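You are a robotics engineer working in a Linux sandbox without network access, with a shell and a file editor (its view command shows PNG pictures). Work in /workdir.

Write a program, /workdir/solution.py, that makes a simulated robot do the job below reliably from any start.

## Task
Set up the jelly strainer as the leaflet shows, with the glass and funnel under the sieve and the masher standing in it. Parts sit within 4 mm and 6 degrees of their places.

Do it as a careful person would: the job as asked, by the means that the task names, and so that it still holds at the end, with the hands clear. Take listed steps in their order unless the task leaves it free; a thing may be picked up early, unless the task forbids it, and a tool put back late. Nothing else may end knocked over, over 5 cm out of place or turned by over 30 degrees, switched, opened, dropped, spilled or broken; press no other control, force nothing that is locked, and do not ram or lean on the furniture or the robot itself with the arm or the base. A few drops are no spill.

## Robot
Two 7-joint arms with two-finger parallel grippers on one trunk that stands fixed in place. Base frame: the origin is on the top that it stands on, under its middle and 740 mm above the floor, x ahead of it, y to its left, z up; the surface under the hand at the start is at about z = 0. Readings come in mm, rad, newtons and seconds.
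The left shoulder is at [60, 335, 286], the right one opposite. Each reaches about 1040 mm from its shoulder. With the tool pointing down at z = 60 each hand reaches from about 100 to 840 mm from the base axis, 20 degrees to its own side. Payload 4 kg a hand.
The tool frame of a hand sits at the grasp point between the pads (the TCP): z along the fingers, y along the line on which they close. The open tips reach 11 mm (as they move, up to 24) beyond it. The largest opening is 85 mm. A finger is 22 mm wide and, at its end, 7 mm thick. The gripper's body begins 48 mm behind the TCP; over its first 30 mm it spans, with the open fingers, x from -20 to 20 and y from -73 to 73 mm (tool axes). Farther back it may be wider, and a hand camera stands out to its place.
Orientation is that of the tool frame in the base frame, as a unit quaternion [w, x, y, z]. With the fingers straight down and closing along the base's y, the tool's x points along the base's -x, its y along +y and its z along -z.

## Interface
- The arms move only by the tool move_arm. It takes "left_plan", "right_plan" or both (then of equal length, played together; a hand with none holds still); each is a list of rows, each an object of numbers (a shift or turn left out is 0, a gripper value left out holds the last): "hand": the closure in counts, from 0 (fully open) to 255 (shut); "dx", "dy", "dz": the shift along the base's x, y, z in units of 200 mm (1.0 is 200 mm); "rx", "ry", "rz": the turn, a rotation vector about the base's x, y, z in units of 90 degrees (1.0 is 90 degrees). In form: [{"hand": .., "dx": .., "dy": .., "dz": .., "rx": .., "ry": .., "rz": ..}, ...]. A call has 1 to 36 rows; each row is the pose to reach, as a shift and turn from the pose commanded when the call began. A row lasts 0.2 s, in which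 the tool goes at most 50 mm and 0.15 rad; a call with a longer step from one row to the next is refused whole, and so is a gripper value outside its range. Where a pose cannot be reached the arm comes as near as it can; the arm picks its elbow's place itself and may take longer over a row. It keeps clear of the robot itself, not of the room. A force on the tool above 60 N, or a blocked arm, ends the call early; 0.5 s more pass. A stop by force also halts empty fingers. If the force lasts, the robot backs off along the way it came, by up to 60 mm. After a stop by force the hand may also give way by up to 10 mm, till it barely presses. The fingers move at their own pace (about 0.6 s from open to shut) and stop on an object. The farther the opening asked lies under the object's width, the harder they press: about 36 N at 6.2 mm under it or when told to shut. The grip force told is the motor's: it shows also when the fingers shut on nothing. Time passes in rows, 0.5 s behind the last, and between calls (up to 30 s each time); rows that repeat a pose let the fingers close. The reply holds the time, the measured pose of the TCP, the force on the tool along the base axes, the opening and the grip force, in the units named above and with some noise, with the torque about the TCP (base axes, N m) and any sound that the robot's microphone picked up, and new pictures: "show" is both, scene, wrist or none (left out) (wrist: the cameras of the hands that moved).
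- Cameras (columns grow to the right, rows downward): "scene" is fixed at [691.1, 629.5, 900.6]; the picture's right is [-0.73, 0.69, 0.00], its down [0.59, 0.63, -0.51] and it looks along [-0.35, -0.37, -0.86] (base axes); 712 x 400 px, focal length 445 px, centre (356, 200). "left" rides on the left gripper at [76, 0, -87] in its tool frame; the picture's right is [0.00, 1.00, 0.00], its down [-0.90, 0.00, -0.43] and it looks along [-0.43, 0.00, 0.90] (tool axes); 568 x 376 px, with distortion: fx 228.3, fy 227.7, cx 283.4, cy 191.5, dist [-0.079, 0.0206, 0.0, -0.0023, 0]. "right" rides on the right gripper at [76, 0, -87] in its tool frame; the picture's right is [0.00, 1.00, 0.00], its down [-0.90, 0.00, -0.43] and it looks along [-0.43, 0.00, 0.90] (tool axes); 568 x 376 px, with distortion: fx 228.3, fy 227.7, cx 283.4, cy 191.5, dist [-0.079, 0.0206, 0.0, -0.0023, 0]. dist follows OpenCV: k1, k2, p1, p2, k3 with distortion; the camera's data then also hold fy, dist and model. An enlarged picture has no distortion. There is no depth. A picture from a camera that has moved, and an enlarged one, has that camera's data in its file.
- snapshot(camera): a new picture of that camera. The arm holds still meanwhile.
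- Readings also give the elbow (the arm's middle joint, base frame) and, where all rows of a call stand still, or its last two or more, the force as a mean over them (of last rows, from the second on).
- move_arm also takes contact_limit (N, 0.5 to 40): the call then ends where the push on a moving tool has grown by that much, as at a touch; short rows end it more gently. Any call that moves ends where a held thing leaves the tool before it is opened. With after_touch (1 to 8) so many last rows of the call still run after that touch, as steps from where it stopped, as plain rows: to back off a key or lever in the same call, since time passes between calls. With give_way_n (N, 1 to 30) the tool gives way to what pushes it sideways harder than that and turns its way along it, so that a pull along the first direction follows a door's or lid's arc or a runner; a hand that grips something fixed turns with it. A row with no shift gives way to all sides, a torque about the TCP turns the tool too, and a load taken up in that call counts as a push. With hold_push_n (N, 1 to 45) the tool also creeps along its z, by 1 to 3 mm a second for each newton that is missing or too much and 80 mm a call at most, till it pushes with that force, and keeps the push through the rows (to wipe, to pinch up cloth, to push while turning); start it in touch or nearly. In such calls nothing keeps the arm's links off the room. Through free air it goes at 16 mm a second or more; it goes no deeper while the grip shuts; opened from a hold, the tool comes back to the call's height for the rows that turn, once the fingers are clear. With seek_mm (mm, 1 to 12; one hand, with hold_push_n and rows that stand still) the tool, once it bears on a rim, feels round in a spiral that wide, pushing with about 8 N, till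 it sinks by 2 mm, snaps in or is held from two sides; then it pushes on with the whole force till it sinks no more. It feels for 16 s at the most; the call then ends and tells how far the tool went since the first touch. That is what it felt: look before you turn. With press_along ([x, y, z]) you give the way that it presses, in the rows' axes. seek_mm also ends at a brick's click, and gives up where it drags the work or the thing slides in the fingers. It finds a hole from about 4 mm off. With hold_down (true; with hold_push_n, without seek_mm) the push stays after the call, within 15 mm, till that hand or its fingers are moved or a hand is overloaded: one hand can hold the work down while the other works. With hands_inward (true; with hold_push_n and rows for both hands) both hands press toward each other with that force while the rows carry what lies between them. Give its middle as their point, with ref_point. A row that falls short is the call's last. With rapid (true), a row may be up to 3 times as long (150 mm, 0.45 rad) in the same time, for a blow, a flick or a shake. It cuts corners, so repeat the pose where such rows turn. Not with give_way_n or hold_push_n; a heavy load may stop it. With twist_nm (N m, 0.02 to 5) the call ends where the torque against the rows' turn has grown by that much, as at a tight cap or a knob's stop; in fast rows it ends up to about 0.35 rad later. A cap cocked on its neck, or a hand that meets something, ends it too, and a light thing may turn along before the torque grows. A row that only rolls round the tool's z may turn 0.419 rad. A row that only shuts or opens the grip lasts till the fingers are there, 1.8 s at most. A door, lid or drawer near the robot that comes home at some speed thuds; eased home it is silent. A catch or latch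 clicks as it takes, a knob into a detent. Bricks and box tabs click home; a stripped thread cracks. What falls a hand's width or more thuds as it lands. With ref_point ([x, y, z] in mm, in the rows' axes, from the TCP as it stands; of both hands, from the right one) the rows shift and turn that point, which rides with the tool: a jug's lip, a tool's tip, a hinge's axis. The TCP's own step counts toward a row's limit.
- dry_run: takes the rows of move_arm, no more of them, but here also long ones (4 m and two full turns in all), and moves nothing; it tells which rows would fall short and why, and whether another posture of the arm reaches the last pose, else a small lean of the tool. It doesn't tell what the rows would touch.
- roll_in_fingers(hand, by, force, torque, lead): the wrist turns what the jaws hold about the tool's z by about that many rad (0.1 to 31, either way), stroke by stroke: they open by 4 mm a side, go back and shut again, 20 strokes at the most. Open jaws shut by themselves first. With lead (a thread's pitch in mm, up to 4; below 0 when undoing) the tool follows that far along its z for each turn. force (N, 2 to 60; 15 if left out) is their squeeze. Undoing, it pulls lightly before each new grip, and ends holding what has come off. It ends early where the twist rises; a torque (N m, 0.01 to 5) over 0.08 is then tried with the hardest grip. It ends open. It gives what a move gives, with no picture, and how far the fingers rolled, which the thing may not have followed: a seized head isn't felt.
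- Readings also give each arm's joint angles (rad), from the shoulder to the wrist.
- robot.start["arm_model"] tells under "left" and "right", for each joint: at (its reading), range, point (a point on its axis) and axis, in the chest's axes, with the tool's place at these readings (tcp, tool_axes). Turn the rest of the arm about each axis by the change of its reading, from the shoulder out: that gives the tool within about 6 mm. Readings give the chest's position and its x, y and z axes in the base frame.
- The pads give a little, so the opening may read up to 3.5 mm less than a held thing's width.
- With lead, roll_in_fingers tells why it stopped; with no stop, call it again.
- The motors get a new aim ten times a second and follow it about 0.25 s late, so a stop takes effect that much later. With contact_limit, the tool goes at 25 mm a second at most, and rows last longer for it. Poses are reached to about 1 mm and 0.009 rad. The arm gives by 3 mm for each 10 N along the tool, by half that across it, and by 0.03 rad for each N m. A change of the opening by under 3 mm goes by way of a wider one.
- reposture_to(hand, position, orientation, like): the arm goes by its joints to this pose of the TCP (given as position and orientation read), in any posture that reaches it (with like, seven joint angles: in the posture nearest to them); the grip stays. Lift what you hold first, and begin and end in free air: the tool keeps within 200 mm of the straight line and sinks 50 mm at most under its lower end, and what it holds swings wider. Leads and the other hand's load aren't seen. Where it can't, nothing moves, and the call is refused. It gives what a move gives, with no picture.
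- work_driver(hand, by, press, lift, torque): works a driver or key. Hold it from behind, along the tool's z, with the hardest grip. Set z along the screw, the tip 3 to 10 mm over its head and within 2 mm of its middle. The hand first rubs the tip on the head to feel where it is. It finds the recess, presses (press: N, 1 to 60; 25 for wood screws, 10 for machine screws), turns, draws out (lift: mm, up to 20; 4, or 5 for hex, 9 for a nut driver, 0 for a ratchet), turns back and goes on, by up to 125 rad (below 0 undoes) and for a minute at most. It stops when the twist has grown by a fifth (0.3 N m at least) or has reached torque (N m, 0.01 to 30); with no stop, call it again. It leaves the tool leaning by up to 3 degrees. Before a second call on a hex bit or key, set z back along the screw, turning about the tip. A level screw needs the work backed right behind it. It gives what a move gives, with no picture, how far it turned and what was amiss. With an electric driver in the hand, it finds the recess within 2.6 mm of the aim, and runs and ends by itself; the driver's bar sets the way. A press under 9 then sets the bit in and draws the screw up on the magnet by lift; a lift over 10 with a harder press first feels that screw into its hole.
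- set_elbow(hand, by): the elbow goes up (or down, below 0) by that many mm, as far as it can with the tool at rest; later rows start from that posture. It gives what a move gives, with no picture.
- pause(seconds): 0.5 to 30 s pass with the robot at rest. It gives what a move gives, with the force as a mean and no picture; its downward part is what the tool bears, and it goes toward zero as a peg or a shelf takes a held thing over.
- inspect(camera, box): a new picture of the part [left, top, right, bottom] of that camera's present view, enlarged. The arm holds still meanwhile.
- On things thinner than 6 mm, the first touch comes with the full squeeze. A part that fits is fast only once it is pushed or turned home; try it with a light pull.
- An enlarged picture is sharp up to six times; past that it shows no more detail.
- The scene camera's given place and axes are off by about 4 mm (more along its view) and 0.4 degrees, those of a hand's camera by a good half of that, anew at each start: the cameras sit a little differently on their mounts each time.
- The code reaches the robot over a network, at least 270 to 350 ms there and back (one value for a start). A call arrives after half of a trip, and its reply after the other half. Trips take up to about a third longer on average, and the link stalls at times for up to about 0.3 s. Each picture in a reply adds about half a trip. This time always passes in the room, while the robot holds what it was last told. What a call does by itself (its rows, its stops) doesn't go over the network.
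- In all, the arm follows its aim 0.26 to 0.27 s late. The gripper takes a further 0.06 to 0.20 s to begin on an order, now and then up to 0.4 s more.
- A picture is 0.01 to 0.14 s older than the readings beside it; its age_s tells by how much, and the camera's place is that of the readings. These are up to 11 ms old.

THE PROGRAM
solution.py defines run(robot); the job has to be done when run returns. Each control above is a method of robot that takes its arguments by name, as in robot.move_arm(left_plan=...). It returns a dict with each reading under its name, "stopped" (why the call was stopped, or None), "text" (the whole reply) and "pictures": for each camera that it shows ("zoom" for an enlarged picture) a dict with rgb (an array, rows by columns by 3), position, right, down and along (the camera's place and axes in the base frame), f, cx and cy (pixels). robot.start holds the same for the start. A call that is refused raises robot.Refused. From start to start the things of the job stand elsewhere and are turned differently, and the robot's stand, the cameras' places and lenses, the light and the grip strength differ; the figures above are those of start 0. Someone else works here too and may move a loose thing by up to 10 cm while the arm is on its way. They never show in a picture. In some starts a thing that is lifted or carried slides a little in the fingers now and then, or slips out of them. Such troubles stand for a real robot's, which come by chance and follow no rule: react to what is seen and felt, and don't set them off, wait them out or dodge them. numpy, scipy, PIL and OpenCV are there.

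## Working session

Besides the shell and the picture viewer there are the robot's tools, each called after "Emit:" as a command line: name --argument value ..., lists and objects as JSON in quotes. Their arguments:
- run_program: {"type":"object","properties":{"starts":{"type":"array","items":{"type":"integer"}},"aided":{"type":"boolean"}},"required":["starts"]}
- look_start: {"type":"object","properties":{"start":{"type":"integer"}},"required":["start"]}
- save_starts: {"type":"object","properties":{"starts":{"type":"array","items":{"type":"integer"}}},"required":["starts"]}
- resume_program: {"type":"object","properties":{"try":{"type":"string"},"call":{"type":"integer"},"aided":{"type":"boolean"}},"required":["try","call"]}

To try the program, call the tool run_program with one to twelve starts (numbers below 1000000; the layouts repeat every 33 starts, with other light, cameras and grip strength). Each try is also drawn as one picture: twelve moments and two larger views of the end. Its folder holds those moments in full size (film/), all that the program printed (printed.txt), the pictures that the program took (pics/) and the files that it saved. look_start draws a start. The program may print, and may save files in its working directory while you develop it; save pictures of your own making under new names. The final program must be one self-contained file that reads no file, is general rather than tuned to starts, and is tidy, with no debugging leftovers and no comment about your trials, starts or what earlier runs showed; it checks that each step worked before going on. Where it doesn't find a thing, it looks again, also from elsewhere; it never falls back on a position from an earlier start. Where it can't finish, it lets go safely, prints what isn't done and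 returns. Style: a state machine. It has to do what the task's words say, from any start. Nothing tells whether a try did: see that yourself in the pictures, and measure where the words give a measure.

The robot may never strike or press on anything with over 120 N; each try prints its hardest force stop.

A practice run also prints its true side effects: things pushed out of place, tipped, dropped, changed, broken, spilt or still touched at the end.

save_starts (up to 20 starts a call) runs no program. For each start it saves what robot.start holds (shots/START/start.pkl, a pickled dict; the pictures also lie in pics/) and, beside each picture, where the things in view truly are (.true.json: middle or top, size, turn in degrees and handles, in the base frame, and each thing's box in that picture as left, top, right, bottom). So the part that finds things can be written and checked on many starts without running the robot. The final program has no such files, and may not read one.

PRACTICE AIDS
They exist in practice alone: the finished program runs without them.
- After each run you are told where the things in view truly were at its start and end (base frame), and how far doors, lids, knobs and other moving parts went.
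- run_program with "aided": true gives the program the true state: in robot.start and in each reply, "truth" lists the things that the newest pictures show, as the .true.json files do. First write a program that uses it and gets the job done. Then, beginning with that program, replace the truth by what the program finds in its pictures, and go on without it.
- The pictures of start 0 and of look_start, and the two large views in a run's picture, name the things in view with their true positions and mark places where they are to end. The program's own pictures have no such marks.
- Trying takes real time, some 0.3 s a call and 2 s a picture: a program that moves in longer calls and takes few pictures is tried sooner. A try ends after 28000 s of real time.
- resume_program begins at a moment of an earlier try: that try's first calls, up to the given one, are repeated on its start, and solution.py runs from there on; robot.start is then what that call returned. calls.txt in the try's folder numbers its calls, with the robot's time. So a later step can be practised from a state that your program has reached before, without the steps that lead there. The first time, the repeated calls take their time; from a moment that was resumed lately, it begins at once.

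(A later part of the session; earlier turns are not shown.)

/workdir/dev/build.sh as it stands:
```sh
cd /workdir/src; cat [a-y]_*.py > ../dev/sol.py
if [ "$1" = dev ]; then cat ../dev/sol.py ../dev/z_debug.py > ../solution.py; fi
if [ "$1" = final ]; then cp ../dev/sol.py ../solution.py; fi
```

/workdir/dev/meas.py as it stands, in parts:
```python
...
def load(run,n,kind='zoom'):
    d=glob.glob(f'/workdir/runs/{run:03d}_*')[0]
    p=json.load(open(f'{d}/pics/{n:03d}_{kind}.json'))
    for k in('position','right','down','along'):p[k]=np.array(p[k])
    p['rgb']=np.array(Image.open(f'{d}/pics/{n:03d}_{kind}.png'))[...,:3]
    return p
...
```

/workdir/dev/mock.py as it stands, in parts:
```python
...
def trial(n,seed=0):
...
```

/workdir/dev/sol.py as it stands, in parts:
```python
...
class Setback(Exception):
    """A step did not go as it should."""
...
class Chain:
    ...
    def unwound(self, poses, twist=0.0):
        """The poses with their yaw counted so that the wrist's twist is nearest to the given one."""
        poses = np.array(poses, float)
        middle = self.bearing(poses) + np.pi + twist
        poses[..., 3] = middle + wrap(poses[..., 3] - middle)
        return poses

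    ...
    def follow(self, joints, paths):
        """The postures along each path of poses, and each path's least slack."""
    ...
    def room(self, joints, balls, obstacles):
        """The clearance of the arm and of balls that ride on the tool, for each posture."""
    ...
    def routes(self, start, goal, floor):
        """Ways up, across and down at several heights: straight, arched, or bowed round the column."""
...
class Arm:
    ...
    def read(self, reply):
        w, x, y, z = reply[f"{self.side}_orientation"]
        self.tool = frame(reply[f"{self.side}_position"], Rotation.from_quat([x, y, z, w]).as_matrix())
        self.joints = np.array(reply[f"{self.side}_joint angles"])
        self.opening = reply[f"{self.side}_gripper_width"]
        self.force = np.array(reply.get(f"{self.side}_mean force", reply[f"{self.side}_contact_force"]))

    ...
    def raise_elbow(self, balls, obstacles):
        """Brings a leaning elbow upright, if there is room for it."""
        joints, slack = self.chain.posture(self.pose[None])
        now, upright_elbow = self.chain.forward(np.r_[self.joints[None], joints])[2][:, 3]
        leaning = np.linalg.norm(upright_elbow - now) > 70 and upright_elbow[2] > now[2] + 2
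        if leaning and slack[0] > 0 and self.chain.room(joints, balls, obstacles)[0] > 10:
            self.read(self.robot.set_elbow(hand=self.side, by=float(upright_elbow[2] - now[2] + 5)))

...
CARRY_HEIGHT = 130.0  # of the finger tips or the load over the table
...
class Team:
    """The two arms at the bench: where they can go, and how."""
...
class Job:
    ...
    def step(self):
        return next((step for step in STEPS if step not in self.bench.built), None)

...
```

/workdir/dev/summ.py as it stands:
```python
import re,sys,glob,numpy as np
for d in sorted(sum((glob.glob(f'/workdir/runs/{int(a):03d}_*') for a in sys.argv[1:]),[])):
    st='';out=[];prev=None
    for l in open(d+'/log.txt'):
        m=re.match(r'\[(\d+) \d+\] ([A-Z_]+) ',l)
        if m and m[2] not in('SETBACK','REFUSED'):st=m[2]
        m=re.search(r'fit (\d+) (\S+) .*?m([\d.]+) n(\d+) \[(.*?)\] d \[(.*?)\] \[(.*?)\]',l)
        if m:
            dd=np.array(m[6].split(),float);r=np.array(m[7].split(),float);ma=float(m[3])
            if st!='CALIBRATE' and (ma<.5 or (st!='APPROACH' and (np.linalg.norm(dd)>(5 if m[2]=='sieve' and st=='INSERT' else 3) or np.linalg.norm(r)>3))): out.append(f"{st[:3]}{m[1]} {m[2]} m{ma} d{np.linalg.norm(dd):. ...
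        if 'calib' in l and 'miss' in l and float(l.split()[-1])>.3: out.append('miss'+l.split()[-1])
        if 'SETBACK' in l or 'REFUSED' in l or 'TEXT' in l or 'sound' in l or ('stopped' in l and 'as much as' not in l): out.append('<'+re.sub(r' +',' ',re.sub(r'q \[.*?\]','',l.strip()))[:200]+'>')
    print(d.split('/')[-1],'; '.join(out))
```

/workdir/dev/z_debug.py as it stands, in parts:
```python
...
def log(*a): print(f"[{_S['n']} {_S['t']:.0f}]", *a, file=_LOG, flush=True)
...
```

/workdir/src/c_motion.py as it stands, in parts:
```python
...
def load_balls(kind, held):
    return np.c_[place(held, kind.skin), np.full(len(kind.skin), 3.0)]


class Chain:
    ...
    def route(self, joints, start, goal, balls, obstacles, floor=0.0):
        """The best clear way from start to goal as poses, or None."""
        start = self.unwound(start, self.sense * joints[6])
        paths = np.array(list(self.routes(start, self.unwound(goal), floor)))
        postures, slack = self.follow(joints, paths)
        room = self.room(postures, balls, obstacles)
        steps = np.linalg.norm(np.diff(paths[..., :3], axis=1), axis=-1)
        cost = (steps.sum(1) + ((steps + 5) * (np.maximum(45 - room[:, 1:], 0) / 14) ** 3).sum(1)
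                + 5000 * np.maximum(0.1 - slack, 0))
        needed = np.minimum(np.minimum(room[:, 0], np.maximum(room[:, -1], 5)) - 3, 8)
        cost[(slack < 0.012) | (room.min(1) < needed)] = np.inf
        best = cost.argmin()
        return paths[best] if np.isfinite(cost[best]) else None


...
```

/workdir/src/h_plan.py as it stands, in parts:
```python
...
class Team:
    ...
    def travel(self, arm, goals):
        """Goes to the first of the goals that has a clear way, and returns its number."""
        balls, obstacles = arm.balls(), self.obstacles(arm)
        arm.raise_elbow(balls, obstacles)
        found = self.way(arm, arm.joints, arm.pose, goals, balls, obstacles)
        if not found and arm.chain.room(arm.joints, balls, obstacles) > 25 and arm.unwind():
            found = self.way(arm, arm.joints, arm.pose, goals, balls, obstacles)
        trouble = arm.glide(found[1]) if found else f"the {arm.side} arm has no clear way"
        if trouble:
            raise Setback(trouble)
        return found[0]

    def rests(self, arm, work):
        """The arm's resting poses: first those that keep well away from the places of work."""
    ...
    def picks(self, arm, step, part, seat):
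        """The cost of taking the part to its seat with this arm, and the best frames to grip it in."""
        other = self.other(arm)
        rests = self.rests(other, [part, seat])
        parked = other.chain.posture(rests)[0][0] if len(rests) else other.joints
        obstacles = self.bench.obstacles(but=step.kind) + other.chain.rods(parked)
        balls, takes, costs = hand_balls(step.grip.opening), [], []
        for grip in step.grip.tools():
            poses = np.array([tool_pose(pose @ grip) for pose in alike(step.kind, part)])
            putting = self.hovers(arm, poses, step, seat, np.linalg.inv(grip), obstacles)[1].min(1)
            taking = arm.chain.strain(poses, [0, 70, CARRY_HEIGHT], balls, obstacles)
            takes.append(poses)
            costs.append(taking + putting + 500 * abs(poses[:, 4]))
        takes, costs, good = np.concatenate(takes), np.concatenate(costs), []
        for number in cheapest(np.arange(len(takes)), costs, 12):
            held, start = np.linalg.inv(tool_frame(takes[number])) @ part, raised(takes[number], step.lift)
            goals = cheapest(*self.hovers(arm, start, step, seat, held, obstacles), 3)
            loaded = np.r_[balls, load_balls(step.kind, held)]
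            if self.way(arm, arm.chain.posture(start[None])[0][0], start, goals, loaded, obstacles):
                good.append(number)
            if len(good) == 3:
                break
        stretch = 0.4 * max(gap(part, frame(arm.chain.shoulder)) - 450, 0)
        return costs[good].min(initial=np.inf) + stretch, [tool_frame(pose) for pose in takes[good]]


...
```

```bash
cd /workdir; python - <<'E'
import re
p='src/h_plan.py';s=open(p).read()
s=s.replace("""            raise Setback(trouble)
        return found[0]
""","""            raise Setback(trouble)
        arm.raise_elbow(balls, obstacles)
        return found[0]
""")
open(p,'w').write(s)
E
sh dev/build.sh dev; cd dev; OMP_NUM_THREADS=1 timeout 560 python mock.py 0 3 28 32 36 69 135 2>&1 | cut -c1-170
```

```text
3/0 r-12 r-12 r r12 r-12 r r r t285 e3 cpu39 sl0.11 carry: the right arm has no clear way; carry: the right arm has no clear way; carry: the right arm has no clear way; 
28/0 l12 l l l l r r l t337 e8 cpu44 sl0.09 
32/0 r r l l l l l12 r t326 e4 cpu38 sl0.05 
36/0 r-12 r-24 r r12 r-12 r r r t286 e5 cpu26 sl0.07 
69/0 r-12 r-12 r r12 r-12 r r r t289 e4 cpu28 sl0.12 
135/0 r-12 r-12 r r12 r-12 r r r t286 e5 cpu22 sl0.09 
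```

```bash
cd /workdir/dev; cat > mk3.py <<'E'
from mock import *
orig=Team.travel
def travel(self,arm,goals):
    try: return orig(self,arm,goals)
    except Setback:
        balls,obstacles=arm.balls(),self.obstacles(arm);c=arm.chain
        print('FAIL',arm.pose,arm.joints,len(goals),arm.load and arm.load.name,file=sys.stderr)
        for goal in goals[:1]:
            st=c.unwound(arm.pose,c.sense*arm.joints[6]);paths=np.array(list(c.routes(st,c.unwound(goal),balls[:,2].max()+CARRY_HEIGHT)));P,sl=c.follow(arm.joints,paths);room=c.room(P,balls,obstacles)
            print(goal,file=sys.stderr)
            for i in np.argsort(-np.minimum(sl*300,room.min(1)))[:3]:
                j=room[i].argmin();w=np.argmin([c.room(P[i,j][None],balls,[o])[0] for o in obstacles])
                print('  ',i,sl[i].round(2),room[i,[0,-1]],room[i].min().round(),j,w,len(obstacles),paths[i,j],file=sys.stderr)
        raise
Team.travel=travel
for n in sys.argv[2:]: print(trial(int(n),int(sys.argv[1]))[:100])
E
OMP_NUM_THREADS=1 python mk3.py 0 3
```

```text
3/0 r-12 r-12 r r12 r-12 r r r t285 e3 cpu38 sl0.11 carry: the right arm has no clear way; carry: thFAIL [299.    58.    51.    -2.22  -0.21   0.  ] [ 1.16  0.8   0.26  1.58 -0.23  1.    0.11] 8 funnel
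[ 265.   -291.    150.      3.8    -0.21    0.  ]
   2 0.17 [19.07 25.  ] 4.0 4 25 30 [299.    58.   164.1    4.07  -0.21   0.  ]
   6 0.17 [19.07 25.  ] 4.0 4 25 30 [299.    58.   164.1    4.07  -0.21   0.  ]
   5 0.17 [19.07 25.  ] 0.0 8 18 30 [324.04 -10.43 214.1    4.02  -0.21   0.  ]
FAIL [299.    58.    91.    -2.22  -0.21   0.  ] [ 1.17  0.74  0.28  1.56 -0.21  1.09  0.1 ] 8 funnel
[ 265.   -291.    150.      3.8    -0.21    0.  ]
   2 0.17 [12.96 25.  ] 4.0 4 25 30 [299.    58.   164.1    4.07  -0.21   0.  ]
   6 0.17 [12.96 25.  ] 4.0 4 25 30 [299.    58.   164.1    4.07  -0.21   0.  ]
   5 0.17 [12.96 25.  ] 0.0 8 18 30 [324.04 -10.43 214.1    4.02  -0.21   0.  ]
FAIL [299.    58.   131.    -2.22  -0.21   0.  ] [ 1.18  0.68  0.29  1.52 -0.2   1.18  0.09] 8 funnel
[ 265.   -291.    150.      3.8    -0.21    0.  ]
   2 0.17 [12.9 25. ] 4.0 4 25 30 [299.    58.   164.1    4.07  -0.21   0.  ]
   6 0.17 [12.9 25. ] 4.0 4 25 30 [299.    58.   164.1    4.07  -0.21   0.  ]
   5 0.17 [12.9 25. ] 0.0 8 18 30 [324.04 -10.43 214.1    4.02  -0.21   0.  ]
```

```bash
cd /workdir; python - <<'E'
p='src/c_motion.py';s=open(p).read()
s=s.replace("""        needed = np.minimum(np.minimum(room[:, 0], np.maximum(room[:, -1], 5)) - 3, 8)
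        cost[(slack < 0.012) | (room.min(1) < needed)] = np.inf
""","""        at_ends = np.minimum(room[:, 0], np.maximum(room[:, -1], 5)) - 3
        cost += 1e5 * (room.min(1) < np.minimum(at_ends, 8))
        cost[(slack < 0.012) | (room.min(1) < np.minimum(at_ends, 2))] = np.inf
""")
open(p,'w').write(s)
p='src/h_plan.py';s=open(p).read()
s=s.replace("loaded = np.r_[balls, load_balls(step.kind, held)]","loaded = np.r_[balls, load_balls(step.kind, held)] + (0, 0, 0, 6)")
open(p,'w').write(s)
E
sh dev/build.sh dev; cd dev; OMP_NUM_THREADS=1 timeout 560 python mock.py 0 3 2 2>&1 | cut -c1-170
```

```text
3/0 r-12 r-12 r r12 r-12 r r r t279 e3 cpu22 sl0.11 
2/0 r r-12 l l-12 l l r r t361 e13 cpu41 sl0.03 
```

Emit:
run_program --starts '[35,4,5,11,23,27]' --aided true

```text
start 35: the program ran to its end; ended at 593 s after 276 calls; force stops 0; side effects: none; picture: runs/015_start35/film.png
truly, at the start (base frame, mm): strainer foot middle [170.0, 110.0, 24.0], turned -89.0 degrees; strainer leg middle [298.0, 364.0, 107.0], turned -103.0 degrees; strainer leg middle [286.0, 315.0, 107.0], turned -103.0 degrees; strainer leg middle [274.0, 267.0, 107.0], turned -103.0 degrees; jelly glass middle [4.0, 124.0, 39.0], turned 173.0 degrees; jam funnel middle [-41.0, 257.0, 23.0], turned 166.0 degrees; sieve hoop middle [21.0, -155.0, 8.0], turned -73.0 degrees; cone sieve middle [266.0, -255.0, 42.0], turned 4.0 degrees; wooden masher middle [338.0, -51.0, 61.0], turned 150.0 degrees; stewing pan middle [480.0, 605.0, 46.0], turned 75.0 degrees; leaflet middle [511.0, 12.0, 133.0], turned -89.0 degrees; leg block middle [286.0, 315.0, 19.0], turned -103.0 degrees; windfall quince middle [503.0, -326.0, 42.0], turned -90.0 degrees
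truly, at the end (base frame, mm): strainer foot middle [170.0, 110.0, 24.0], turned -89.0 degrees; strainer leg middle [137.0, 49.0, 112.0], turned -104.0 degrees; strainer leg middle [134.0, 170.0, 112.0], turned -103.0 degrees; strainer leg middle [240.0, 112.0, 112.0], turned -103.0 degrees; jelly glass middle [170.0, 111.0, 52.0], turned 173.0 degrees; jam funnel middle [171.0, 111.0, 100.0], turned 137.0 degrees; sieve hoop middle [183.0, 110.0, 199.0], turned -89.0 degrees; cone sieve middle [170.0, 110.0, 180.0], turned 4.0 degrees; wooden masher middle [171.0, 111.0, 203.0], turned 156.0 degrees; windfall quince middle [421.0, -411.0, 42.0], turned 10.0 degrees; leg block middle [286.0, 315.0, 19.0], turned -103.0 degrees; windfall quince middle [503.0, -326.0, 42.0], turned -90.0 degrees; stewing pan middle [480.0, 605.0, 46.0], turned 75.0 degrees
grasp: out of reach
carry: stopped in row 8 (left hand): the held thing left the tool; the commanded pose is now the measured one
The strainer is set up.

start 4: the program ran to its end; ended at 539 s after 281 calls; force stops 0; side effects: none; picture: runs/015_start4/film.png
truly, at the start (base frame, mm): strainer foot middle [298.0, -90.0, 24.0], turned 6.0 degrees; strainer leg middle [413.0, 164.0, 107.0], turned -116.0 degrees; strainer leg middle [391.0, 119.0, 107.0], turned -116.0 degrees; strainer leg middle [369.0, 74.0, 107.0], turned -116.0 degrees; jelly glass middle [267.0, 59.0, 39.0], turned -81.0 degrees; jam funnel middle [185.0, 217.0, 23.0], turned 46.0 degrees; sieve hoop middle [100.0, -192.0, 8.0], turned -86.0 degrees; cone sieve middle [246.0, -389.0, 42.0], turned 64.0 degrees; wooden masher middle [401.0, -297.0, 61.0], turned 12.0 degrees; leaflet middle [584.0, -174.0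, 133.0], turned -89.0 degrees; leg block middle [391.0, 119.0, 19.0], turned -116.0 degrees; windfall quince middle [603.0, -526.0, 42.0], turned -90.0 degrees; windfall quince middle [521.0, -611.0, 42.0], turned 10.0 degrees; stewing pan middle [580.0, 405.0, 46.0], turned 75.0 degrees; windfall quince middle [645.0, -628.0, 37.0], turned -40.0 degrees
truly, at the end (base frame, mm): strainer foot middle [298.0, -90.0, 24.0], turned 6.0 degrees; strainer leg middle [241.0, -132.0, 112.0], turned -116.0 degrees; strainer leg middle [290.0, -21.0, 112.0], turned -117.0 degrees; strainer leg middle [362.0, -119.0, 112.0], turned -116.0 degrees; jelly glass middle [298.0, -90.0, 52.0], turned -81.0 degrees; jam funnel middle [299.0, -91.0, 100.0], turned 45.0 degrees; sieve hoop middle [309.0, -95.0, 199.0], turned -114.0 degrees; cone sieve middle [298.0, -90.0, 180.0], turned 66.0 degrees; wooden masher middle [297.0, -90.0, 203.0], turned 12.0 degrees; leg block middle [391.0, 119.0, 19.0], turned -116.0 degrees
insert: the glass stopped 6 mm short of its seat
insert: the leg stopped 34 mm short of its seat
The strainer is set up.

start 5: the program ran to its end; ended at 507 s after 260 calls; force stops 0; side effects: none; picture: runs/015_start5/film.png
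truly, at the start (base frame, mm): strainer foot middle [297.0, 344.0, 24.0], turned 39.0 degrees; strainer leg middle [530.0, 289.0, 107.0], turned -139.0 degrees; strainer leg middle [492.0, 256.0, 107.0], turned -139.0 degrees; strainer leg middle [454.0, 224.0, 107.0], turned -139.0 degrees; jelly glass middle [630.0, 487.0, 39.0], turned 100.0 degrees; jam funnel middle [453.0, 434.0, 23.0], turned -39.0 degrees; sieve hoop middle [141.0, 182.0, 8.0], turned 81.0 degrees; cone sieve middle [285.0, -10.0, 42.0], turned 103.0 degrees; wooden masher middle [491.0, 103.0, 61.0], turned -64.0 degrees; leaflet middle [638.0, 25.0, 133.0], turned -133.0 degrees; leg block middle [492.0, 256.0, 19.0], turned -139.0 degrees; windfall quince middle [338.0, -303.0, 42.0], turned -135.0 degrees; windfall quince middle [219.0, -305.0, 42.0], turned -35.0 degrees
truly, at the end (base frame, mm): strainer foot middle [297.0, 344.0, 24.0], turned 39.0 degrees; strainer leg middle [271.0, 279.0, 112.0], turned -140.0 degrees; strainer leg middle [253.0, 399.0, 112.0], turned -139.0 degrees; strainer leg middle [366.0, 355.0, 112.0], turned -140.0 degrees; jelly glass middle [297.0, 344.0, 52.0], turned 98.0 degrees; jam funnel middle [298.0, 344.0, 100.0], turned -42.0 degrees; sieve hoop middle [289.0, 355.0, 199.0], turned 39.0 degrees; cone sieve middle [297.0, 345.0, 180.0], turned 105.0 degrees; wooden masher middle [296.0, 345.0, 203.0], turned -64.0 degrees; windfall quince middle [338.0, -303.0, 42.0], turned -135.0 degrees; windfall quince middle [219.0, -305.0, 42.0], turned -35.0 degrees; windfall quince middle [295.0, -405.0, 37.0], turned -85.0 degrees
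insert: the funnel stopped 8 mm short of its seat
insert: the leg stopped 34 mm short of its seat
The strainer is set up.

start 11: the program ran to its end; ended at 435 s after 213 calls; force stops 0; side effects: none; picture: runs/015_start11/film.png
truly, at the start (base frame, mm): strainer foot middle [212.0, 165.0, 24.0], turned -83.0 degrees; strainer leg middle [378.0, 419.0, 107.0], turned -114.0 degrees; strainer leg middle [358.0, 374.0, 107.0], turned -114.0 degrees; strainer leg middle [337.0, 328.0, 107.0], turned -114.0 degrees; jelly glass middle [239.0, 356.0, 39.0], turned -93.0 degrees; jam funnel middle [106.0, 454.0, 23.0], turned 116.0 degrees; sieve hoop middle [146.0, -102.0, 8.0], turned 168.0 degrees; cone sieve middle [372.0, -77.0, 42.0], turned -168.0 degrees; wooden masher middle [370.0, 213.0, 61.0], turned 32.0 degrees; leaflet middle [598.0, 204.0, 133.0], turned -96.0 degrees; stewing pan middle [530.0, 655.0, 46.0], turned 75.0 degrees; leg block middle [358.0, 374.0, 19.0], turned -114.0 degrees; windfall quince middle [553.0, -276.0, 42.0], turned -90.0 degrees
truly, at the end (base frame, mm): strainer foot middle [212.0, 165.0, 24.0], turned -83.0 degrees; strainer leg middle [185.0, 100.0, 112.0], turned -114.0 degrees; strainer leg middle [169.0, 220.0, 112.0], turned -53.0 degrees; strainer leg middle [282.0, 174.0, 112.0], turned -115.0 degrees; jelly glass middle [213.0, 165.0, 52.0], turned -92.0 degrees; jam funnel middle [212.0, 164.0, 100.0], turned 116.0 degrees; sieve hoop middle [207.0, 152.0, 199.0], turned 157.0 degrees; cone sieve middle [212.0, 165.0, 180.0], turned -166.0 degrees; wooden masher middle [212.0, 165.0, 203.0], turned 31.0 degrees; windfall quince middle [471.0, -361.0, 42.0], turned 10.0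 degrees; windfall quince middle [553.0, -276.0, 42.0], turned -90.0 degrees
The strainer is set up.

start 23: the program ran to its end; ended at 475 s after 245 calls; force stops 0; side effects: none; picture: runs/015_start23/film.png
truly, at the start (base frame, mm): strainer foot middle [233.0, -41.0, 24.0], turned -87.0 degrees; strainer leg middle [326.0, 199.0, 107.0], turned -56.0 degrees; strainer leg middle [354.0, 157.0, 107.0], turned -56.0 degrees; strainer leg middle [382.0, 116.0, 107.0], turned -56.0 degrees; jelly glass middle [437.0, -79.0, 39.0], turned -50.0 degrees; jam funnel middle [41.0, 221.0, 23.0], turned 176.0 degrees; sieve hoop middle [239.0, -227.0, 8.0], turned -95.0 degrees; cone sieve middle [199.0, -462.0, 42.0], turned 96.0 degrees; wooden masher middle [393.0, -378.0, 61.0], turned -61.0 degrees; windfall quince middle [521.0, -561.0, 42.0], turned 10.0 degrees; windfall quince middle [603.0, -476.0, 42.0], turned -90.0 degrees; leaflet middle [651.0, -18.0, 133.0], turned -76.0 degrees; windfall quince middle [645.0, -578.0, 37.0], turned -40.0 degrees; leg block middle [354.0, 157.0, 19.0], turned -56.0 degrees
truly, at the end (base frame, mm): strainer foot middle [233.0, -41.0, 24.0], turned -87.0 degrees; strainer leg middle [201.0, -104.0, 112.0], turned -56.0 degrees; strainer leg middle [195.0, 17.0, 112.0], turned -56.0 degrees; strainer leg middle [303.0, -38.0, 112.0], turned -27.0 degrees; jelly glass middle [233.0, -41.0, 52.0], turned -50.0 degrees; jam funnel middle [233.0, -40.0, 100.0], turned 145.0 degrees; sieve hoop middle [246.0, -41.0, 199.0], turned -87.0 degrees; cone sieve middle [234.0, -41.0, 180.0], turned 96.0 degrees; wooden masher middle [235.0, -40.0, 203.0], turned -61.0 degrees; leg block middle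 [354.0, 157.0, 19.0], turned -56.0 degrees
The strainer is set up.

start 27: the program ran to its end; ended at 452 s after 217 calls; force stops 0; side effects: none; picture: runs/015_start27/film.png
truly, at the start (base frame, mm): strainer foot middle [196.0, 60.0, 24.0], turned 2.0 degrees; strainer leg middle [430.0, 272.0, 107.0], turned -121.0 degrees; strainer leg middle [404.0, 230.0, 107.0], turned -121.0 degrees; strainer leg middle [377.0, 187.0, 107.0], turned -121.0 degrees; jelly glass middle [359.0, 37.0, 39.0], turned 63.0 degrees; jam funnel middle [199.0, 240.0, 23.0], turned -3.0 degrees; sieve hoop middle [205.0, -180.0, 8.0], turned 23.0 degrees; cone sieve middle [188.0, -359.0, 42.0], turned 89.0 degrees; wooden masher middle [342.0, -146.0, 61.0], turned -178.0 degrees; leaflet middle [646.0, -23.0, 133.0], turned -84.0 degrees; windfall quince middle [603.0, -426.0, 42.0], turned -90.0 degrees; leg block middle [404.0, 230.0, 19.0], turned -121.0 degrees; windfall quince middle [521.0, -511.0, 42.0], turned 10.0 degrees; windfall quince middle [645.0, -528.0, 37.0], turned -40.0 degrees
truly, at the end (base frame, mm): strainer foot middle [196.0, 60.0, 24.0], turned 2.0 degrees; strainer leg middle [136.0, 23.0, 112.0], turned -122.0 degrees; strainer leg middle [194.0, 130.0, 112.0], turned -122.0 degrees; strainer leg middle [258.0, 27.0, 112.0], turned -122.0 degrees; jelly glass middle [195.0, 61.0, 52.0], turned 63.0 degrees; jam funnel middle [196.0, 60.0, 100.0], turned -3.0 degrees; sieve hoop middle [185.0, 52.0, 199.0], turned 122.0 degrees; cone sieve middle [196.0, 58.0, 180.0], turned 89.0 degrees; wooden masher middle [196.0, 59.0, 203.0], turned -178.0 degrees
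The strainer is set up.
```

```bash
cd /workdir; python dev/summ.py 15 | cut -c1-1500; grep -n -B14 -A32 "left the tool" runs/015_start35/log.txt | sed -E 's/ +/ /g' | cut -c1-220 | head -90
```

```text
015_start11 INS29 leg m0.85 d15.9 r0.3
015_start23 INS44 sieve m0.72 d6.2 r2.8
015_start27 
015_start35 <[160 338] SETBACK out of reach>; <[190 411] move l 18 [7.7, -152.0, 257.6] F [1.9, -0.3, 2.6] w 0.0 18.7 stopped in row 8 (left hand): the held thing left the tool; the commanded pose is now the measured one>; <[190 411] SETBACK stopped in row 8 (left hand): the held thing left the tool; the commanded pose is now the measured one>; INS47 sieve m0.73 d7.1 r3.4
015_start4 <[67 146] SETBACK the glass stopped 6 mm short of its seat>; INS21 funnel m0.82 d18.5 r1.8; <[128 252] SETBACK the leg stopped 34 mm short of its seat>; INS33 leg m0.85 d11.7 r0.4
015_start5 <[77 173] SETBACK the funnel stopped 8 mm short of its seat>; INS21 funnel m0.67 d8.1 r11.8; <[111 229] SETBACK the leg stopped 34 mm short of its seat>
197-[177 386] repo l 0 [290.6, 333.3, 402.7] F [-0.4, 0.2, 0.8] w 85.3 0.0 q [-0.04 -0.2 -0.02 1.73 0. 1.61 0.02] 
198-[178 394] move l 35 [-39.3, -173.0, 68.7] F [0.4, 0.2, 0.6] w 85.3 0.0 q [ 1.31 0.92 -0.81 1.57 0.75 0.99 2.06] 
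199-[179 396] set_ l 0 [-38.6, -172.9, 69.0] F [0.2, -0.5, 0.9] w 85.3 0.0 q [ 1.57 0.78 -0.32 1.58 0.3 0.83 2.41] 
200-[181 397] fit 38 hoop m0.87 n317 [ 8.16 -158.6 0. ] d [-2.58 -1.17 0. ] [0. 0. 0.3] lean 0.0 ('T', [21.0, -155.0], [0.0, 16.0])
201-[181 397] GRASP hoop cpu 52
202-[182 399] move l 2 [-42.4, -174.1, 44.0] F [0.1, -0.4, 0.4] w 27.3 0.2 q [ 1.58 0.82 -0.31 1.58 0.33 0.79 2.39] 
203-[183 400] move l 2 {'contact_limit': 6} [-41.0, -175.3, 47.1] F [-0.2, -0.1, -0.2] w 27.3 0.1 q [ 1.58 0.81 -0.31 1.58 0.32 0.79 2.38] 
204-[184 401] move l 2 {'contact_limit': 6} [-43.2, -173.2, 46.4] F [-0.6, -0.1, -0.2] w 27.3 0.1 q [ 1.58 0.81 -0.31 1.59 0.32 0.79 2.38] 
205-[185 403] move l 2 {'contact_limit': 6} [-42.0, -174.1, 45.1] F [0.6, -0.9, -0.8] w 27.3 0.0 q [ 1.58 0.82 -0.31 1.59 0.32 0.79 2.38] 
206-[186 404] move l 5 {'contact_limit': 4} [-41.8, -174.2, 25.7] F [0.5, 0.9, -0.4] w 27.3 0.1 q [ 1.58 0.85 -0.3 1.59 0.34 0.75 2.37] 
207-[187 404] fit 39 hoop m0.83 n272 [ 8.11 -158.81 0. ] d [-0.06 -0.21 0. ] [0. 0. 0.04] lean 0.0 ('T', [21.0, -155.0], [0.0, 16.0])
208-[188 407] move l 2 [-41.9, -174.2, 26.1] F [-0.3, -0.2, 0.1] w 6.3 23.1 q [ 1.59 0.85 -0.3 1.6 0.34 0.74 2.36] 
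209-[189 408] move l 4 [-42.1, -174.0, 46.2] F [-0.1, -0.1, -1.1] w 6.3 23.1 q [ 1.59 0.81 -0.3 1.59 0.32 0.78 2.38] 
210-[189 408] CARRY hoop cpu 52
211:[190 411] move l 18 [7.7, -152.0, 257.6] F [1.9, -0.3, 2.6] w 0.0 18.7 q [ 1.46 0.47 -0.36 1.44 0.18 1.24 2.33] stopped in row 8 (left hand): the held thing left the tool; the commanded pose is now the measured one 
212:[190 411] SETBACK stopped in row 8 (left hand): the held thing left the tool; the commanded pose is now the measured one
213-[190 411] RECOVER hoop cpu 53
214-[191 413] move l 2 [5.6, -151.2, 255.0] F [0.0, 0.4, 0.4] w 27.9 0.1 q [ 1.46 0.48 -0.36 1.44 0.18 1.24 2.33] 
215-[192 414] move l 3 [4.9, -151.8, 280.3] F [0.7, -0.6, 0.3] w 27.9 0.1 q [ 1.46 0.46 -0.37 1.38 0.17 1.31 2.34] 
216-[193 416] move l 2 [4.9, -151.7, 279.8] F [0.1, -0.3, -0.2] w 85.4 0.0 q [ 1.46 0.46 -0.37 1.38 0.17 1.31 2.34] 
217-[193 416] SURVEY hoop cpu 53
218-[194 424] move l 35 [448.7, 340.1, 397.1] F [0.1, 0.3, -0.2] w 85.4 0.0 q [ 0.28 -0.15 0.28 1.8 0.04 1.05 -0.01] 
219-[196 427] move l 7 [348.6, 131.4, 377.2] F [0.8, 0.3, 0.2] w 85.4 0.1 q [ 0.52 0.08 -0.09 1.55 0.01 1.5 -0.6 ] 
220-[198 431] move l 6 [288.3, 330.8, 397.1] F [0.1, 0.4, -0.5] w 85.4 0.0 q [ 0.33 -0.23 0.25 1.76 0.05 1.6 -0.08] 
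221-[200 433] move r 5 [450.2, -341.6, 399.4] F [-0.1, 0.0, -0.8] w 85.3 0.0 q [ 0.59 -0.17 0.53 1.78 0.12 1.07 -0.08] 
222-[202 436] move r 7 [350.0, -128.6, 378.7] F [0.4, 1.5, 0.4] w 85.3 0.0 q [ 0.78 0.09 0.19 1.54 -0.01 1.51 -0.58] 
223-[204 440] move r 6 [289.0, -329.5, 397.1] F [0.3, -0.3, 0.8] w 85.3 0.1 q [ 0.66 -0.26 0.47 1.76 0.12 1.61 -0.2 ] 
224-[205 440] stock {'foot': (169, 110, 2), 'leg block': (287, 312, 77), 'sieve': (267, -255, 0), 'masher': (339, -51, 0), 'leaflet': (512, 12, -89), 'hoop': (-23, -171, 16)} 3 820.0 inf
225-[205 440] CALIBRATE hoop cpu 60
226-[205 440] APPROACH hoop cpu 60
227-[206 454] move l 19 [-75.0, -183.6, 65.3] F [0.3, 0.5, -0.9] w 85.4 0.1 q [ 1.46 0.89 -0.66 1.51 0.62 0.95 -1.01] 
228-[207 456] set_ l 0 [-75.3, -184.0, 65.8] F [0.0, 0.7, 0.3] w 85.4 0.1 q [ 1.63 0.81 -0.34 1.51 0.32 0.87 -0.78] 
229-[209 457] fit 40 hoop m0.86 n317 [ -25.43 -172.27 0. ] d [-2.44 -1.33 0. ] [0. 0. 0.06] lean 0.0 ('T', [-13.0, -169.0], [0.0, 16.0])
230-[209 457] GRASP hoop cpu 63
231-[210 459] move l 2 [-78.2, -185.6, 43.5] F [0.4, -0.4, 0.2] w 28.5 0.1 q [ 1.64 0.85 -0.33 1.52 0.33 0.82 -0.8 ] 
232-[211 461] move l 2 {'contact_limit': 6} [-75.7, -186.7, 45.7] F [-1.0, 0.6, -0.2] w 28.5 0.1 q [ 1.63 0.85 -0.33 1.51 0.33 0.83 -0.79] 
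233-[212 463] move l 5 {'contact_limit': 4} [-76.5, -187.9, 25.9] F [-0.9, -0.6, -0.7] w 28.5 0.1 q [ 1.64 0.89 -0.32 1.52 0.34 0.79 -0.8 ] 
234-[213 463] fit 41 hoop m0.83 n267 [ -25.67 -172.44 0. ] d [-0.24 -0.17 0. ] [ 0. 0. -0.02] lean 0.0 ('T', [-13.0, -169.0], [0.0, 16.0])
235-[214 465] move l 2 {'contact_limit': 6} [-75.8, -187.4, 26.1] F [-0.1, 0.2, 0.1] w 28.5 0.0 q [ 1.65 0.89 -0.31 1.51 0.34 0.8 -0.81] 
236-[215 467] move l 2 [-75.8, -187.3, 26.3] F [0.3, 0.0, 0.1] w 6.4 22.8 q [ 1.65 0.89 -0.31 1.51 0.34 0.8 -0.8 ] 
237-[216 468] move l 4 [-76.3, -186.8, 46.8] F [0.8, -0.3, -1.4] w 6.4 22.6 q [ 1.64 0.85 -0.33 1.5 0.33 0.84 -0.79] 
238-[216 468] CARRY hoop cpu 63
239-[217 473] move l 15 [114.8, 110.1, 263.6] F [0.4, 1.3, -1.6] w 6.4 22.3 q [ 0.96 -0.15 -0.3 2.13 -0.05 1.14 0.3 ] 
240-[218 474] INSERT hoop cpu 63
241-[219 474] fit 42 hoop m0.85 n213 [166.21 110.79 237.02] d [-0.51 0.11 -0.29] [0.13 0.04 0.16] lean 0.3 ('T', [180.0, 111.0], [236.0, 254.0])
242-[220 474] fit 43 foot m0.73 n241 [169.73 109.94 0. ] d [ 0.69 -0.19 0. ] [0. 0. 0.18] lean 0.0 ('T', [170.0, 110.0], [0.0, 47.0])
243-[221 479] move l 6 {'contact_limit': 5} [115.5, 108.4, 236.3] F [0.4, 0.9, -1.4] w 6.4 22.4 q [ 0.96 -0.1 -0.32 2.2 -0.04 1.04 0.29] 
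244-[222 481] move l 3 {'contact_limit': 6} [117.6, 108.4, 239.7] F [0.1, 0.7, -1.4] w 6.4 23.0 q [ 0.96 -0.11 -0.31 2.19 -0.04 1.05 0.3 ] 
```

```bash
cd /workdir; cat > dev/around.sh <<'E'
# usage: around.sh run start pattern before after [width]
grep -B$4 -A$5 -m${7:-1} -E "$3" /workdir/runs/$(printf %03d $1)_start$2/log.txt | sed -E "${Q:-s/ q \[[^]]*\]//}; s/ +/ /g; s/stopped in row ([0-9]+) \((left|right) hand\): /r\1 /; s/; the commanded pose is now the measured one//; s/the force on the tool changed by as much as was asked/TOUCH/; s/cpu [0-9]+//; s/\{.contact_limit.: ([0-9]+)\}/cl\1/; s/,//g" | cut -c1-${6:-150}
E
Q='s/zzz//' sh dev/around.sh 15 35 "SETBACK out of" 12 3; echo; sh dev/around.sh 15 4 "SETBACK the glass" 7 14; echo; sh dev/around.sh 15 4 "SETBACK the leg" 7 8
```

```text
[151 316] move l 2 [136.5 48.3 172.6] F [0.1 -0.2 0.3] w 35.9 0.1 q [-1.38 -0.19 -2.52 2.17 -0.16 0.81 -1.59] 
[152 318] move l 6 [135.6 49.7 253.8] F [-0.4 -0.2 0.1] w 35.8 0.1 q [-1.27 -0.04 -2.47 2.01 -0.04 1.09 -1.74] 
[153 320] move l 2 [135.8 49.8 253.4] F [-0.1 -0.2 0.0] w 85.3 0.0 q [-1.27 -0.04 -2.47 2.01 -0.04 1.09 -1.74] 
[153 320] CHECK leg 
[154 320] fit 36 leg m0.90 n100 [136.6 48.88 12.68] d [ 0.18 0.05 -0.32] [ 0.09 -0.16 -0. ] lean 0.2 ('T' [137.0 49.0] [13.0 210.0])
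[154 320] APPROACH hoop 
[155 331] move l 36 [-26.0 -160.3 316.7] F [0.3 0.0 0.2] w 85.3 0.1 q [-1.17 -0.49 -2.65 1.22 -0.23 1.49 2.72] 
[156 333] move l 7 [-35.6 -176.1 69.4] F [0.2 -0.2 0.1] w 85.3 0.1 q [-1.37 -0.75 -3.04 1.57 -0.09 0.83 2.78] 
[158 334] fit 37 hoop m0.85 n320 [ 7.95 -158.69 0. ] d [-5.53 1.35 0. ] [ 0. 0. -0.05] lean 0.0 ('T' [21.0 -155.0] [0.0 16.0])
[158 334] GRASP hoop 
[159 336] move l 2 [-38.4 -176.0 65.6] F [0.3 0.0 0.2] w 27.5 0.0 q [-1.37 -0.76 -3.04 1.57 -0.1 0.82 2.78] 
[160 338] move l 7 cl6 [-39.1 -175.4 60.2] F [0.5 0.4 1.0] w 27.5 0.0 q [-1.37 -0.77 -3.04 1.58 -0.1 0.81 2.78] 
[160 338] SETBACK out of reach
[160 338] RECOVER hoop 
[161 339] move l 2 [-39.1 -175.4 60.4] F [0.5 0.5 0.3] w 27.5 0.0 q [-1.37 -0.76 -3.04 1.58 -0.1 0.81 2.78] 
[162 341] move l 6 [-41.0 -174.6 141.3] F [0.0 -0.4 0.2] w 27.5 0.1 q [-1.31 -0.65 -2.96 1.5 -0.14 1.01 2.81] 

[61 136] CARRY glass 
[62 138] move r 9 [300.3 -91.3 96.1] F [0.2 -0.2 -1.6] w 52.5 32.8 
[63 140] INSERT glass 
[64 140] fit 14 glass m0.60 n123 [299.73 -90.6 48.42] d [-0.3 0.47 1.72] [-0.37 -0.48 -0.01] lean 0.6 ('T' [300.0 -90.0] [47.0 125.0])
[65 140] fit 15 foot m0.88 n156 [297.97 -90.85 0. ] d [-0.16 0.18 0. ] [ 0. 0. -0.01] lean 0.0 ('T' [298.0 -90.0] [0.0 47.0])
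[66 145] move r 7 cl5 [299.2 -91.8 71.4] F [-0.7 0.6 -1.5] w 52.5 32.8 
[67 146] move r 5 cl5 [298.8 -92.3 66.8] F [0.3 0.2 -0.4] w 52.5 33.1 r4 TOUCH; the commanded pose now lies on the row's line as far along as the tool
[67 146] SETBACK the glass stopped 6 mm short of its seat
[67 146] RECOVER glass 
[68 148] move r 6 [299.0 -91.9 107.5] F [0.1 0.0 -1.6] w 52.5 32.2 
[68 148] CARRY glass 
[69 151] move l 6 [288.8 330.5 396.1] F [0.4 0.3 -0.5] w 85.3 0.2 
[70 153] move r 5 [299.2 -90.5 98.3] F [0.1 0.5 -1.0] w 52.5 32.5 
[71 154] INSERT glass 
[72 154] fit 16 glass m0.58 n123 [298.55 -90.66 49.75] d [ 0.29 -0.48 0.03] [-0.32 -0.48 0. ] lean 0.7 ('T' [299.0 -90.0] [48.0 126.0])
[73 154] fit 17 foot m0.89 n154 [298.03 -91.08 0. ] d [ 0.05 -0.23 0. ] [ 0. 0. -0.] lean 0.0 ('T' [298.0 -90.0] [0.0 47.0])
[74 158] move r 7 cl5 [299.3 -90.2 73.2] F [0.8 0.3 -1.2] w 52.5 32.7 
[75 160] move r 2 cl6 [298.9 -92.1 71.9] F [-0.4 0.2 -1.4] w 52.5 33.1 
[76 161] move r 2 cl6 [299.1 -91.8 71.4] F [-0.4 0.3 -1.9] w 52.5 32.9 
[77 163] move r 5 cl5 [298.9 -91.0 63.1] F [-0.5 -1.0 0.5] w 52.5 32.8 r5 TOUCH; the commanded pose now lies on the row's line as far along as the too
[77 163] RELEASE glass 
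[78 165] move r 2 [298.9 -90.9 63.0] F [0.4 0.1 -0.6] w 80.2 0.1 

[122 241] fit 27 foot m0.89 n157 [298.27 -91.32 0. ] d [ 0.38 -0.38 0. ] [ 0. 0. -0.04] lean 0.0 ('T' [298.0 -90.0] [0.0 47.0])
[123 245] move r 6 cl5 [360.6 -119.6 208.4] F [0.4 -0.5 -0.5] w 12.1 32.5 
[124 246] move r 2 cl6 [362.3 -118.2 212.1] F [0.4 -1.2 -0.3] w 12.1 32.2 
[125 248] move r 2 cl6 [362.8 -120.6 210.6] F [0.2 -0.3 0.3] w 12.1 32.8 
[126 249] move r 2 cl6 [361.0 -120.1 210.6] F [0.2 -0.1 0.0] w 12.1 33.4 
[127 250] move r 2 cl6 [360.8 -120.1 210.1] F [-0.4 -0.9 -0.5] w 12.1 32.7 
[128 252] move r 12 cl5 [361.0 -120.1 207.4] F [0.5 1.5 0.4] w 12.1 32.8 r3 TOUCH; the commanded pose now lies on the row's line as far along as the t
[128 252] SETBACK the leg stopped 34 mm short of its seat
[128 252] RECOVER leg 
[129 254] move r 6 [360.9 -119.3 246.8] F [-0.5 0.3 -0.7] w 12.1 32.5 
[129 254] CARRY leg 
[130 256] move l 6 [288.5 330.6 393.1] F [0.0 0.0 -1.4] w 85.3 0.1 
[131 258] move r 6 [363.1 -120.1 234.9] F [-0.5 -0.2 -1.1] w 12.1 32.6 
[132 260] INSERT leg 
[133 260] fit 28 leg m0.83 n79 [ 362.35 -120.9 74.25] d [-0.74 -0.88 -0.06] [-0.33 0.18 0. ] lean 0.3 ('T' [363.0 -120.0] [74.0 271.0])
[134 260] fit 29 foot m0.91 n157 [297.93 -91.19 0. ] d [-0.34 0.13 0. ] [0. 0. 0.01] lean 0.0 ('T' [298.0 -90.0] [0.0 47.0])
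```

```bash
cd /workdir; sh dev/around.sh 15 5 "SETBACK the funnel" 7 18; echo; sh dev/around.sh 15 5 "SETBACK the leg" 7 12; sed -n '158,162p' runs/015_start35/calls.txt | cut -c1-400; ls runs/015_start35
```

```text
[71 162] CARRY funnel 
[72 165] move l 8 [296.7 343.8 150.6] F [0.2 0.0 -0.1] w 78.3 42.7 
[73 167] INSERT funnel 
[74 167] fit 19 funnel m0.75 n175 [296.42 344.03 119.58] d [-0.74 0.12 -0.12] [ 0.07 -0.18 0.08] lean 0.2 ('T' [297.0 344.0] [120.0 166.0])
[75 167] fit 20 foot m0.84 n305 [296.52 344.5 0. ] d [-0.03 -0.22 0. ] [0. 0. 0.06] lean 0.0 ('T' [297.0 344.0] [0.0 47.0])
[76 171] move l 6 cl5 [297.7 344.4 124.7] F [0.6 0.5 -1.1] w 78.3 42.9 
[77 173] move l 7 cl5 [297.6 343.8 116.4] F [-1.0 0.4 0.5] w 77.8 39.9 r5 TOUCH; the commanded pose now lies on the row's line as far along as the too
[77 173] SETBACK the funnel stopped 8 mm short of its seat
[77 173] RECOVER funnel 
[78 175] move l 6 [298.2 343.8 155.9] F [0.4 -0.1 -0.9] w 77.8 39.4 
[78 175] CARRY funnel 
[79 177] move l 2 [296.4 345.5 149.7] F [-0.2 -0.9 -0.9] w 77.8 39.9 
[80 178] INSERT funnel 
[81 178] fit 21 funnel m0.67 n165 [302.41 340.98 120. ] d [ 6.63 -4.51 1.12] [-7.09 -9.46 -0.61] lean 11.7 ('T' [300.0 343.0] [112.0 174.0])
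[82 178] fit 22 foot m0.71 n293 [296.76 344.56 0. ] d [0.24 0.05 0. ] [0. 0. 0.05] lean 0.0 ('T' [297.0 344.0] [0.0 47.0])
[83 183] move l 7 cl5 [296.3 346.2 124.3] F [-0.2 0.4 -0.6] w 77.8 39.5 
[84 184] move l 2 cl6 [296.5 346.0 125.6] F [0.2 -0.5 -0.9] w 77.8 39.2 
[85 185] move l 2 cl6 [295.7 345.7 125.0] F [-0.3 0.5 -0.4] w 77.8 39.3 
[86 187] move l 7 cl5 [295.2 344.9 107.6] F [0.7 0.9 -0.1] w 77.8 38.8 r7 TOUCH; the commanded pose now lies on the row's line as far along as the too
[86 187] RELEASE funnel 
[87 189] move l 2 [295.2 344.9 107.6] F [0.5 0.0 -0.8] w 85.3 0.0 
[88 191] move l 4 [295.6 346.8 154.5] F [-0.6 -0.5 0.1] w 85.3 0.1 
[89 192] move l 2 [295.5 346.8 154.2] F [-0.1 0.1 -1.0] w 85.3 0.1 
[89 192] CHECK funnel 
[90 192] fit 23 funnel m0.80 n238 [296.94 343.58 76.75] d [ 0.18 -0.98 -0.25] [-0.04 -0.14 -0. ] lean 0.1 ('T' [298.0 344.0] [77.0 123.0])
[90 192] APPROACH leg 

[105 218] fit 27 foot m0.80 n182 [297.07 345.28 0. ] d [0.31 0.72 0. ] [ 0. 0. -0.1] lean 0.0 ('T' [297.0 344.0] [0.0 47.0])
[106 222] move l 6 cl5 [365.7 356.4 209.4] F [0.2 0.7 -1.1] w 11.9 43.2 
[107 223] move l 2 cl6 [367.0 356.4 211.1] F [-0.1 -0.4 -1.2] w 11.9 43.1 
[108 224] move l 2 cl6 [366.4 354.8 210.4] F [-0.6 -0.1 0.3] w 11.9 42.2 
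[109 226] move l 2 cl6 [366.0 355.7 209.2] F [-0.4 -0.2 -0.5] w 11.9 42.7 
[110 227] move l 2 cl6 [367.1 356.1 210.8] F [-0.1 0.1 -0.7] w 11.9 42.2 
[111 229] move l 12 cl5 [367.9 356.5 206.7] F [0.2 0.7 1.2] w 11.9 42.0 r4 TOUCH; the commanded pose now lies on the row's line as far along as the to
[111 229] SETBACK the leg stopped 34 mm short of its seat
[111 229] RECOVER leg 
[112 231] move l 6 [368.1 357.2 245.6] F [-0.5 1.1 -0.3] w 11.9 42.8 
[112 231] CARRY leg 
[113 233] move l 6 [369.6 354.4 232.8] F [-1.0 0.3 -1.4] w 11.9 43.3 
[114 235] INSERT leg 
[115 235] fit 28 leg m0.87 n77 [369.56 354.77 72.17] d [0.09 0.06 0.05] [-0.01 -0.1 -0. ] lean 0.1 ('T' [370.0 354.0] [72.0 269.0])
[116 235] fit 29 foot m0.82 n179 [297.07 345.22 0. ] d [ 0. -0.06 0. ] [ 0. 0. -0.03] lean 0.0 ('T' [297.0 344.0] [0.0 47.0])
[117 239] move l 7 cl5 [366.6 353.8 210.5] F [1.8 0.7 0.1] w 11.9 42.9 
[118 240] move l 2 cl6 [366.7 356.0 209.1] F [0.1 0.4 -0.3] w 11.9 42.8 
[119 242] move l 2 cl6 [367.6 356.4 210.2] F [-0.1 0.7 -0.5] w 11.9 43.3 
[120 243] move l 2 cl6 [366.9 354.7 209.4] F [-0.5 -0.9 -1.6] w 11.9 42.9 
[121 244] move l 2 cl6 [366.2 356.0 210.4] F [-0.3 -0.3 -1.2] w 11.9 42.9 
158 334.7 s inspect
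159 336.5 s move_arm
160 338.1 s move_arm
161 339.4 s move_arm
162 341.4 s move_arm
calls.txt
film
film.png
fits.pkl
log.txt
pics
printed.txt
solution.py
```

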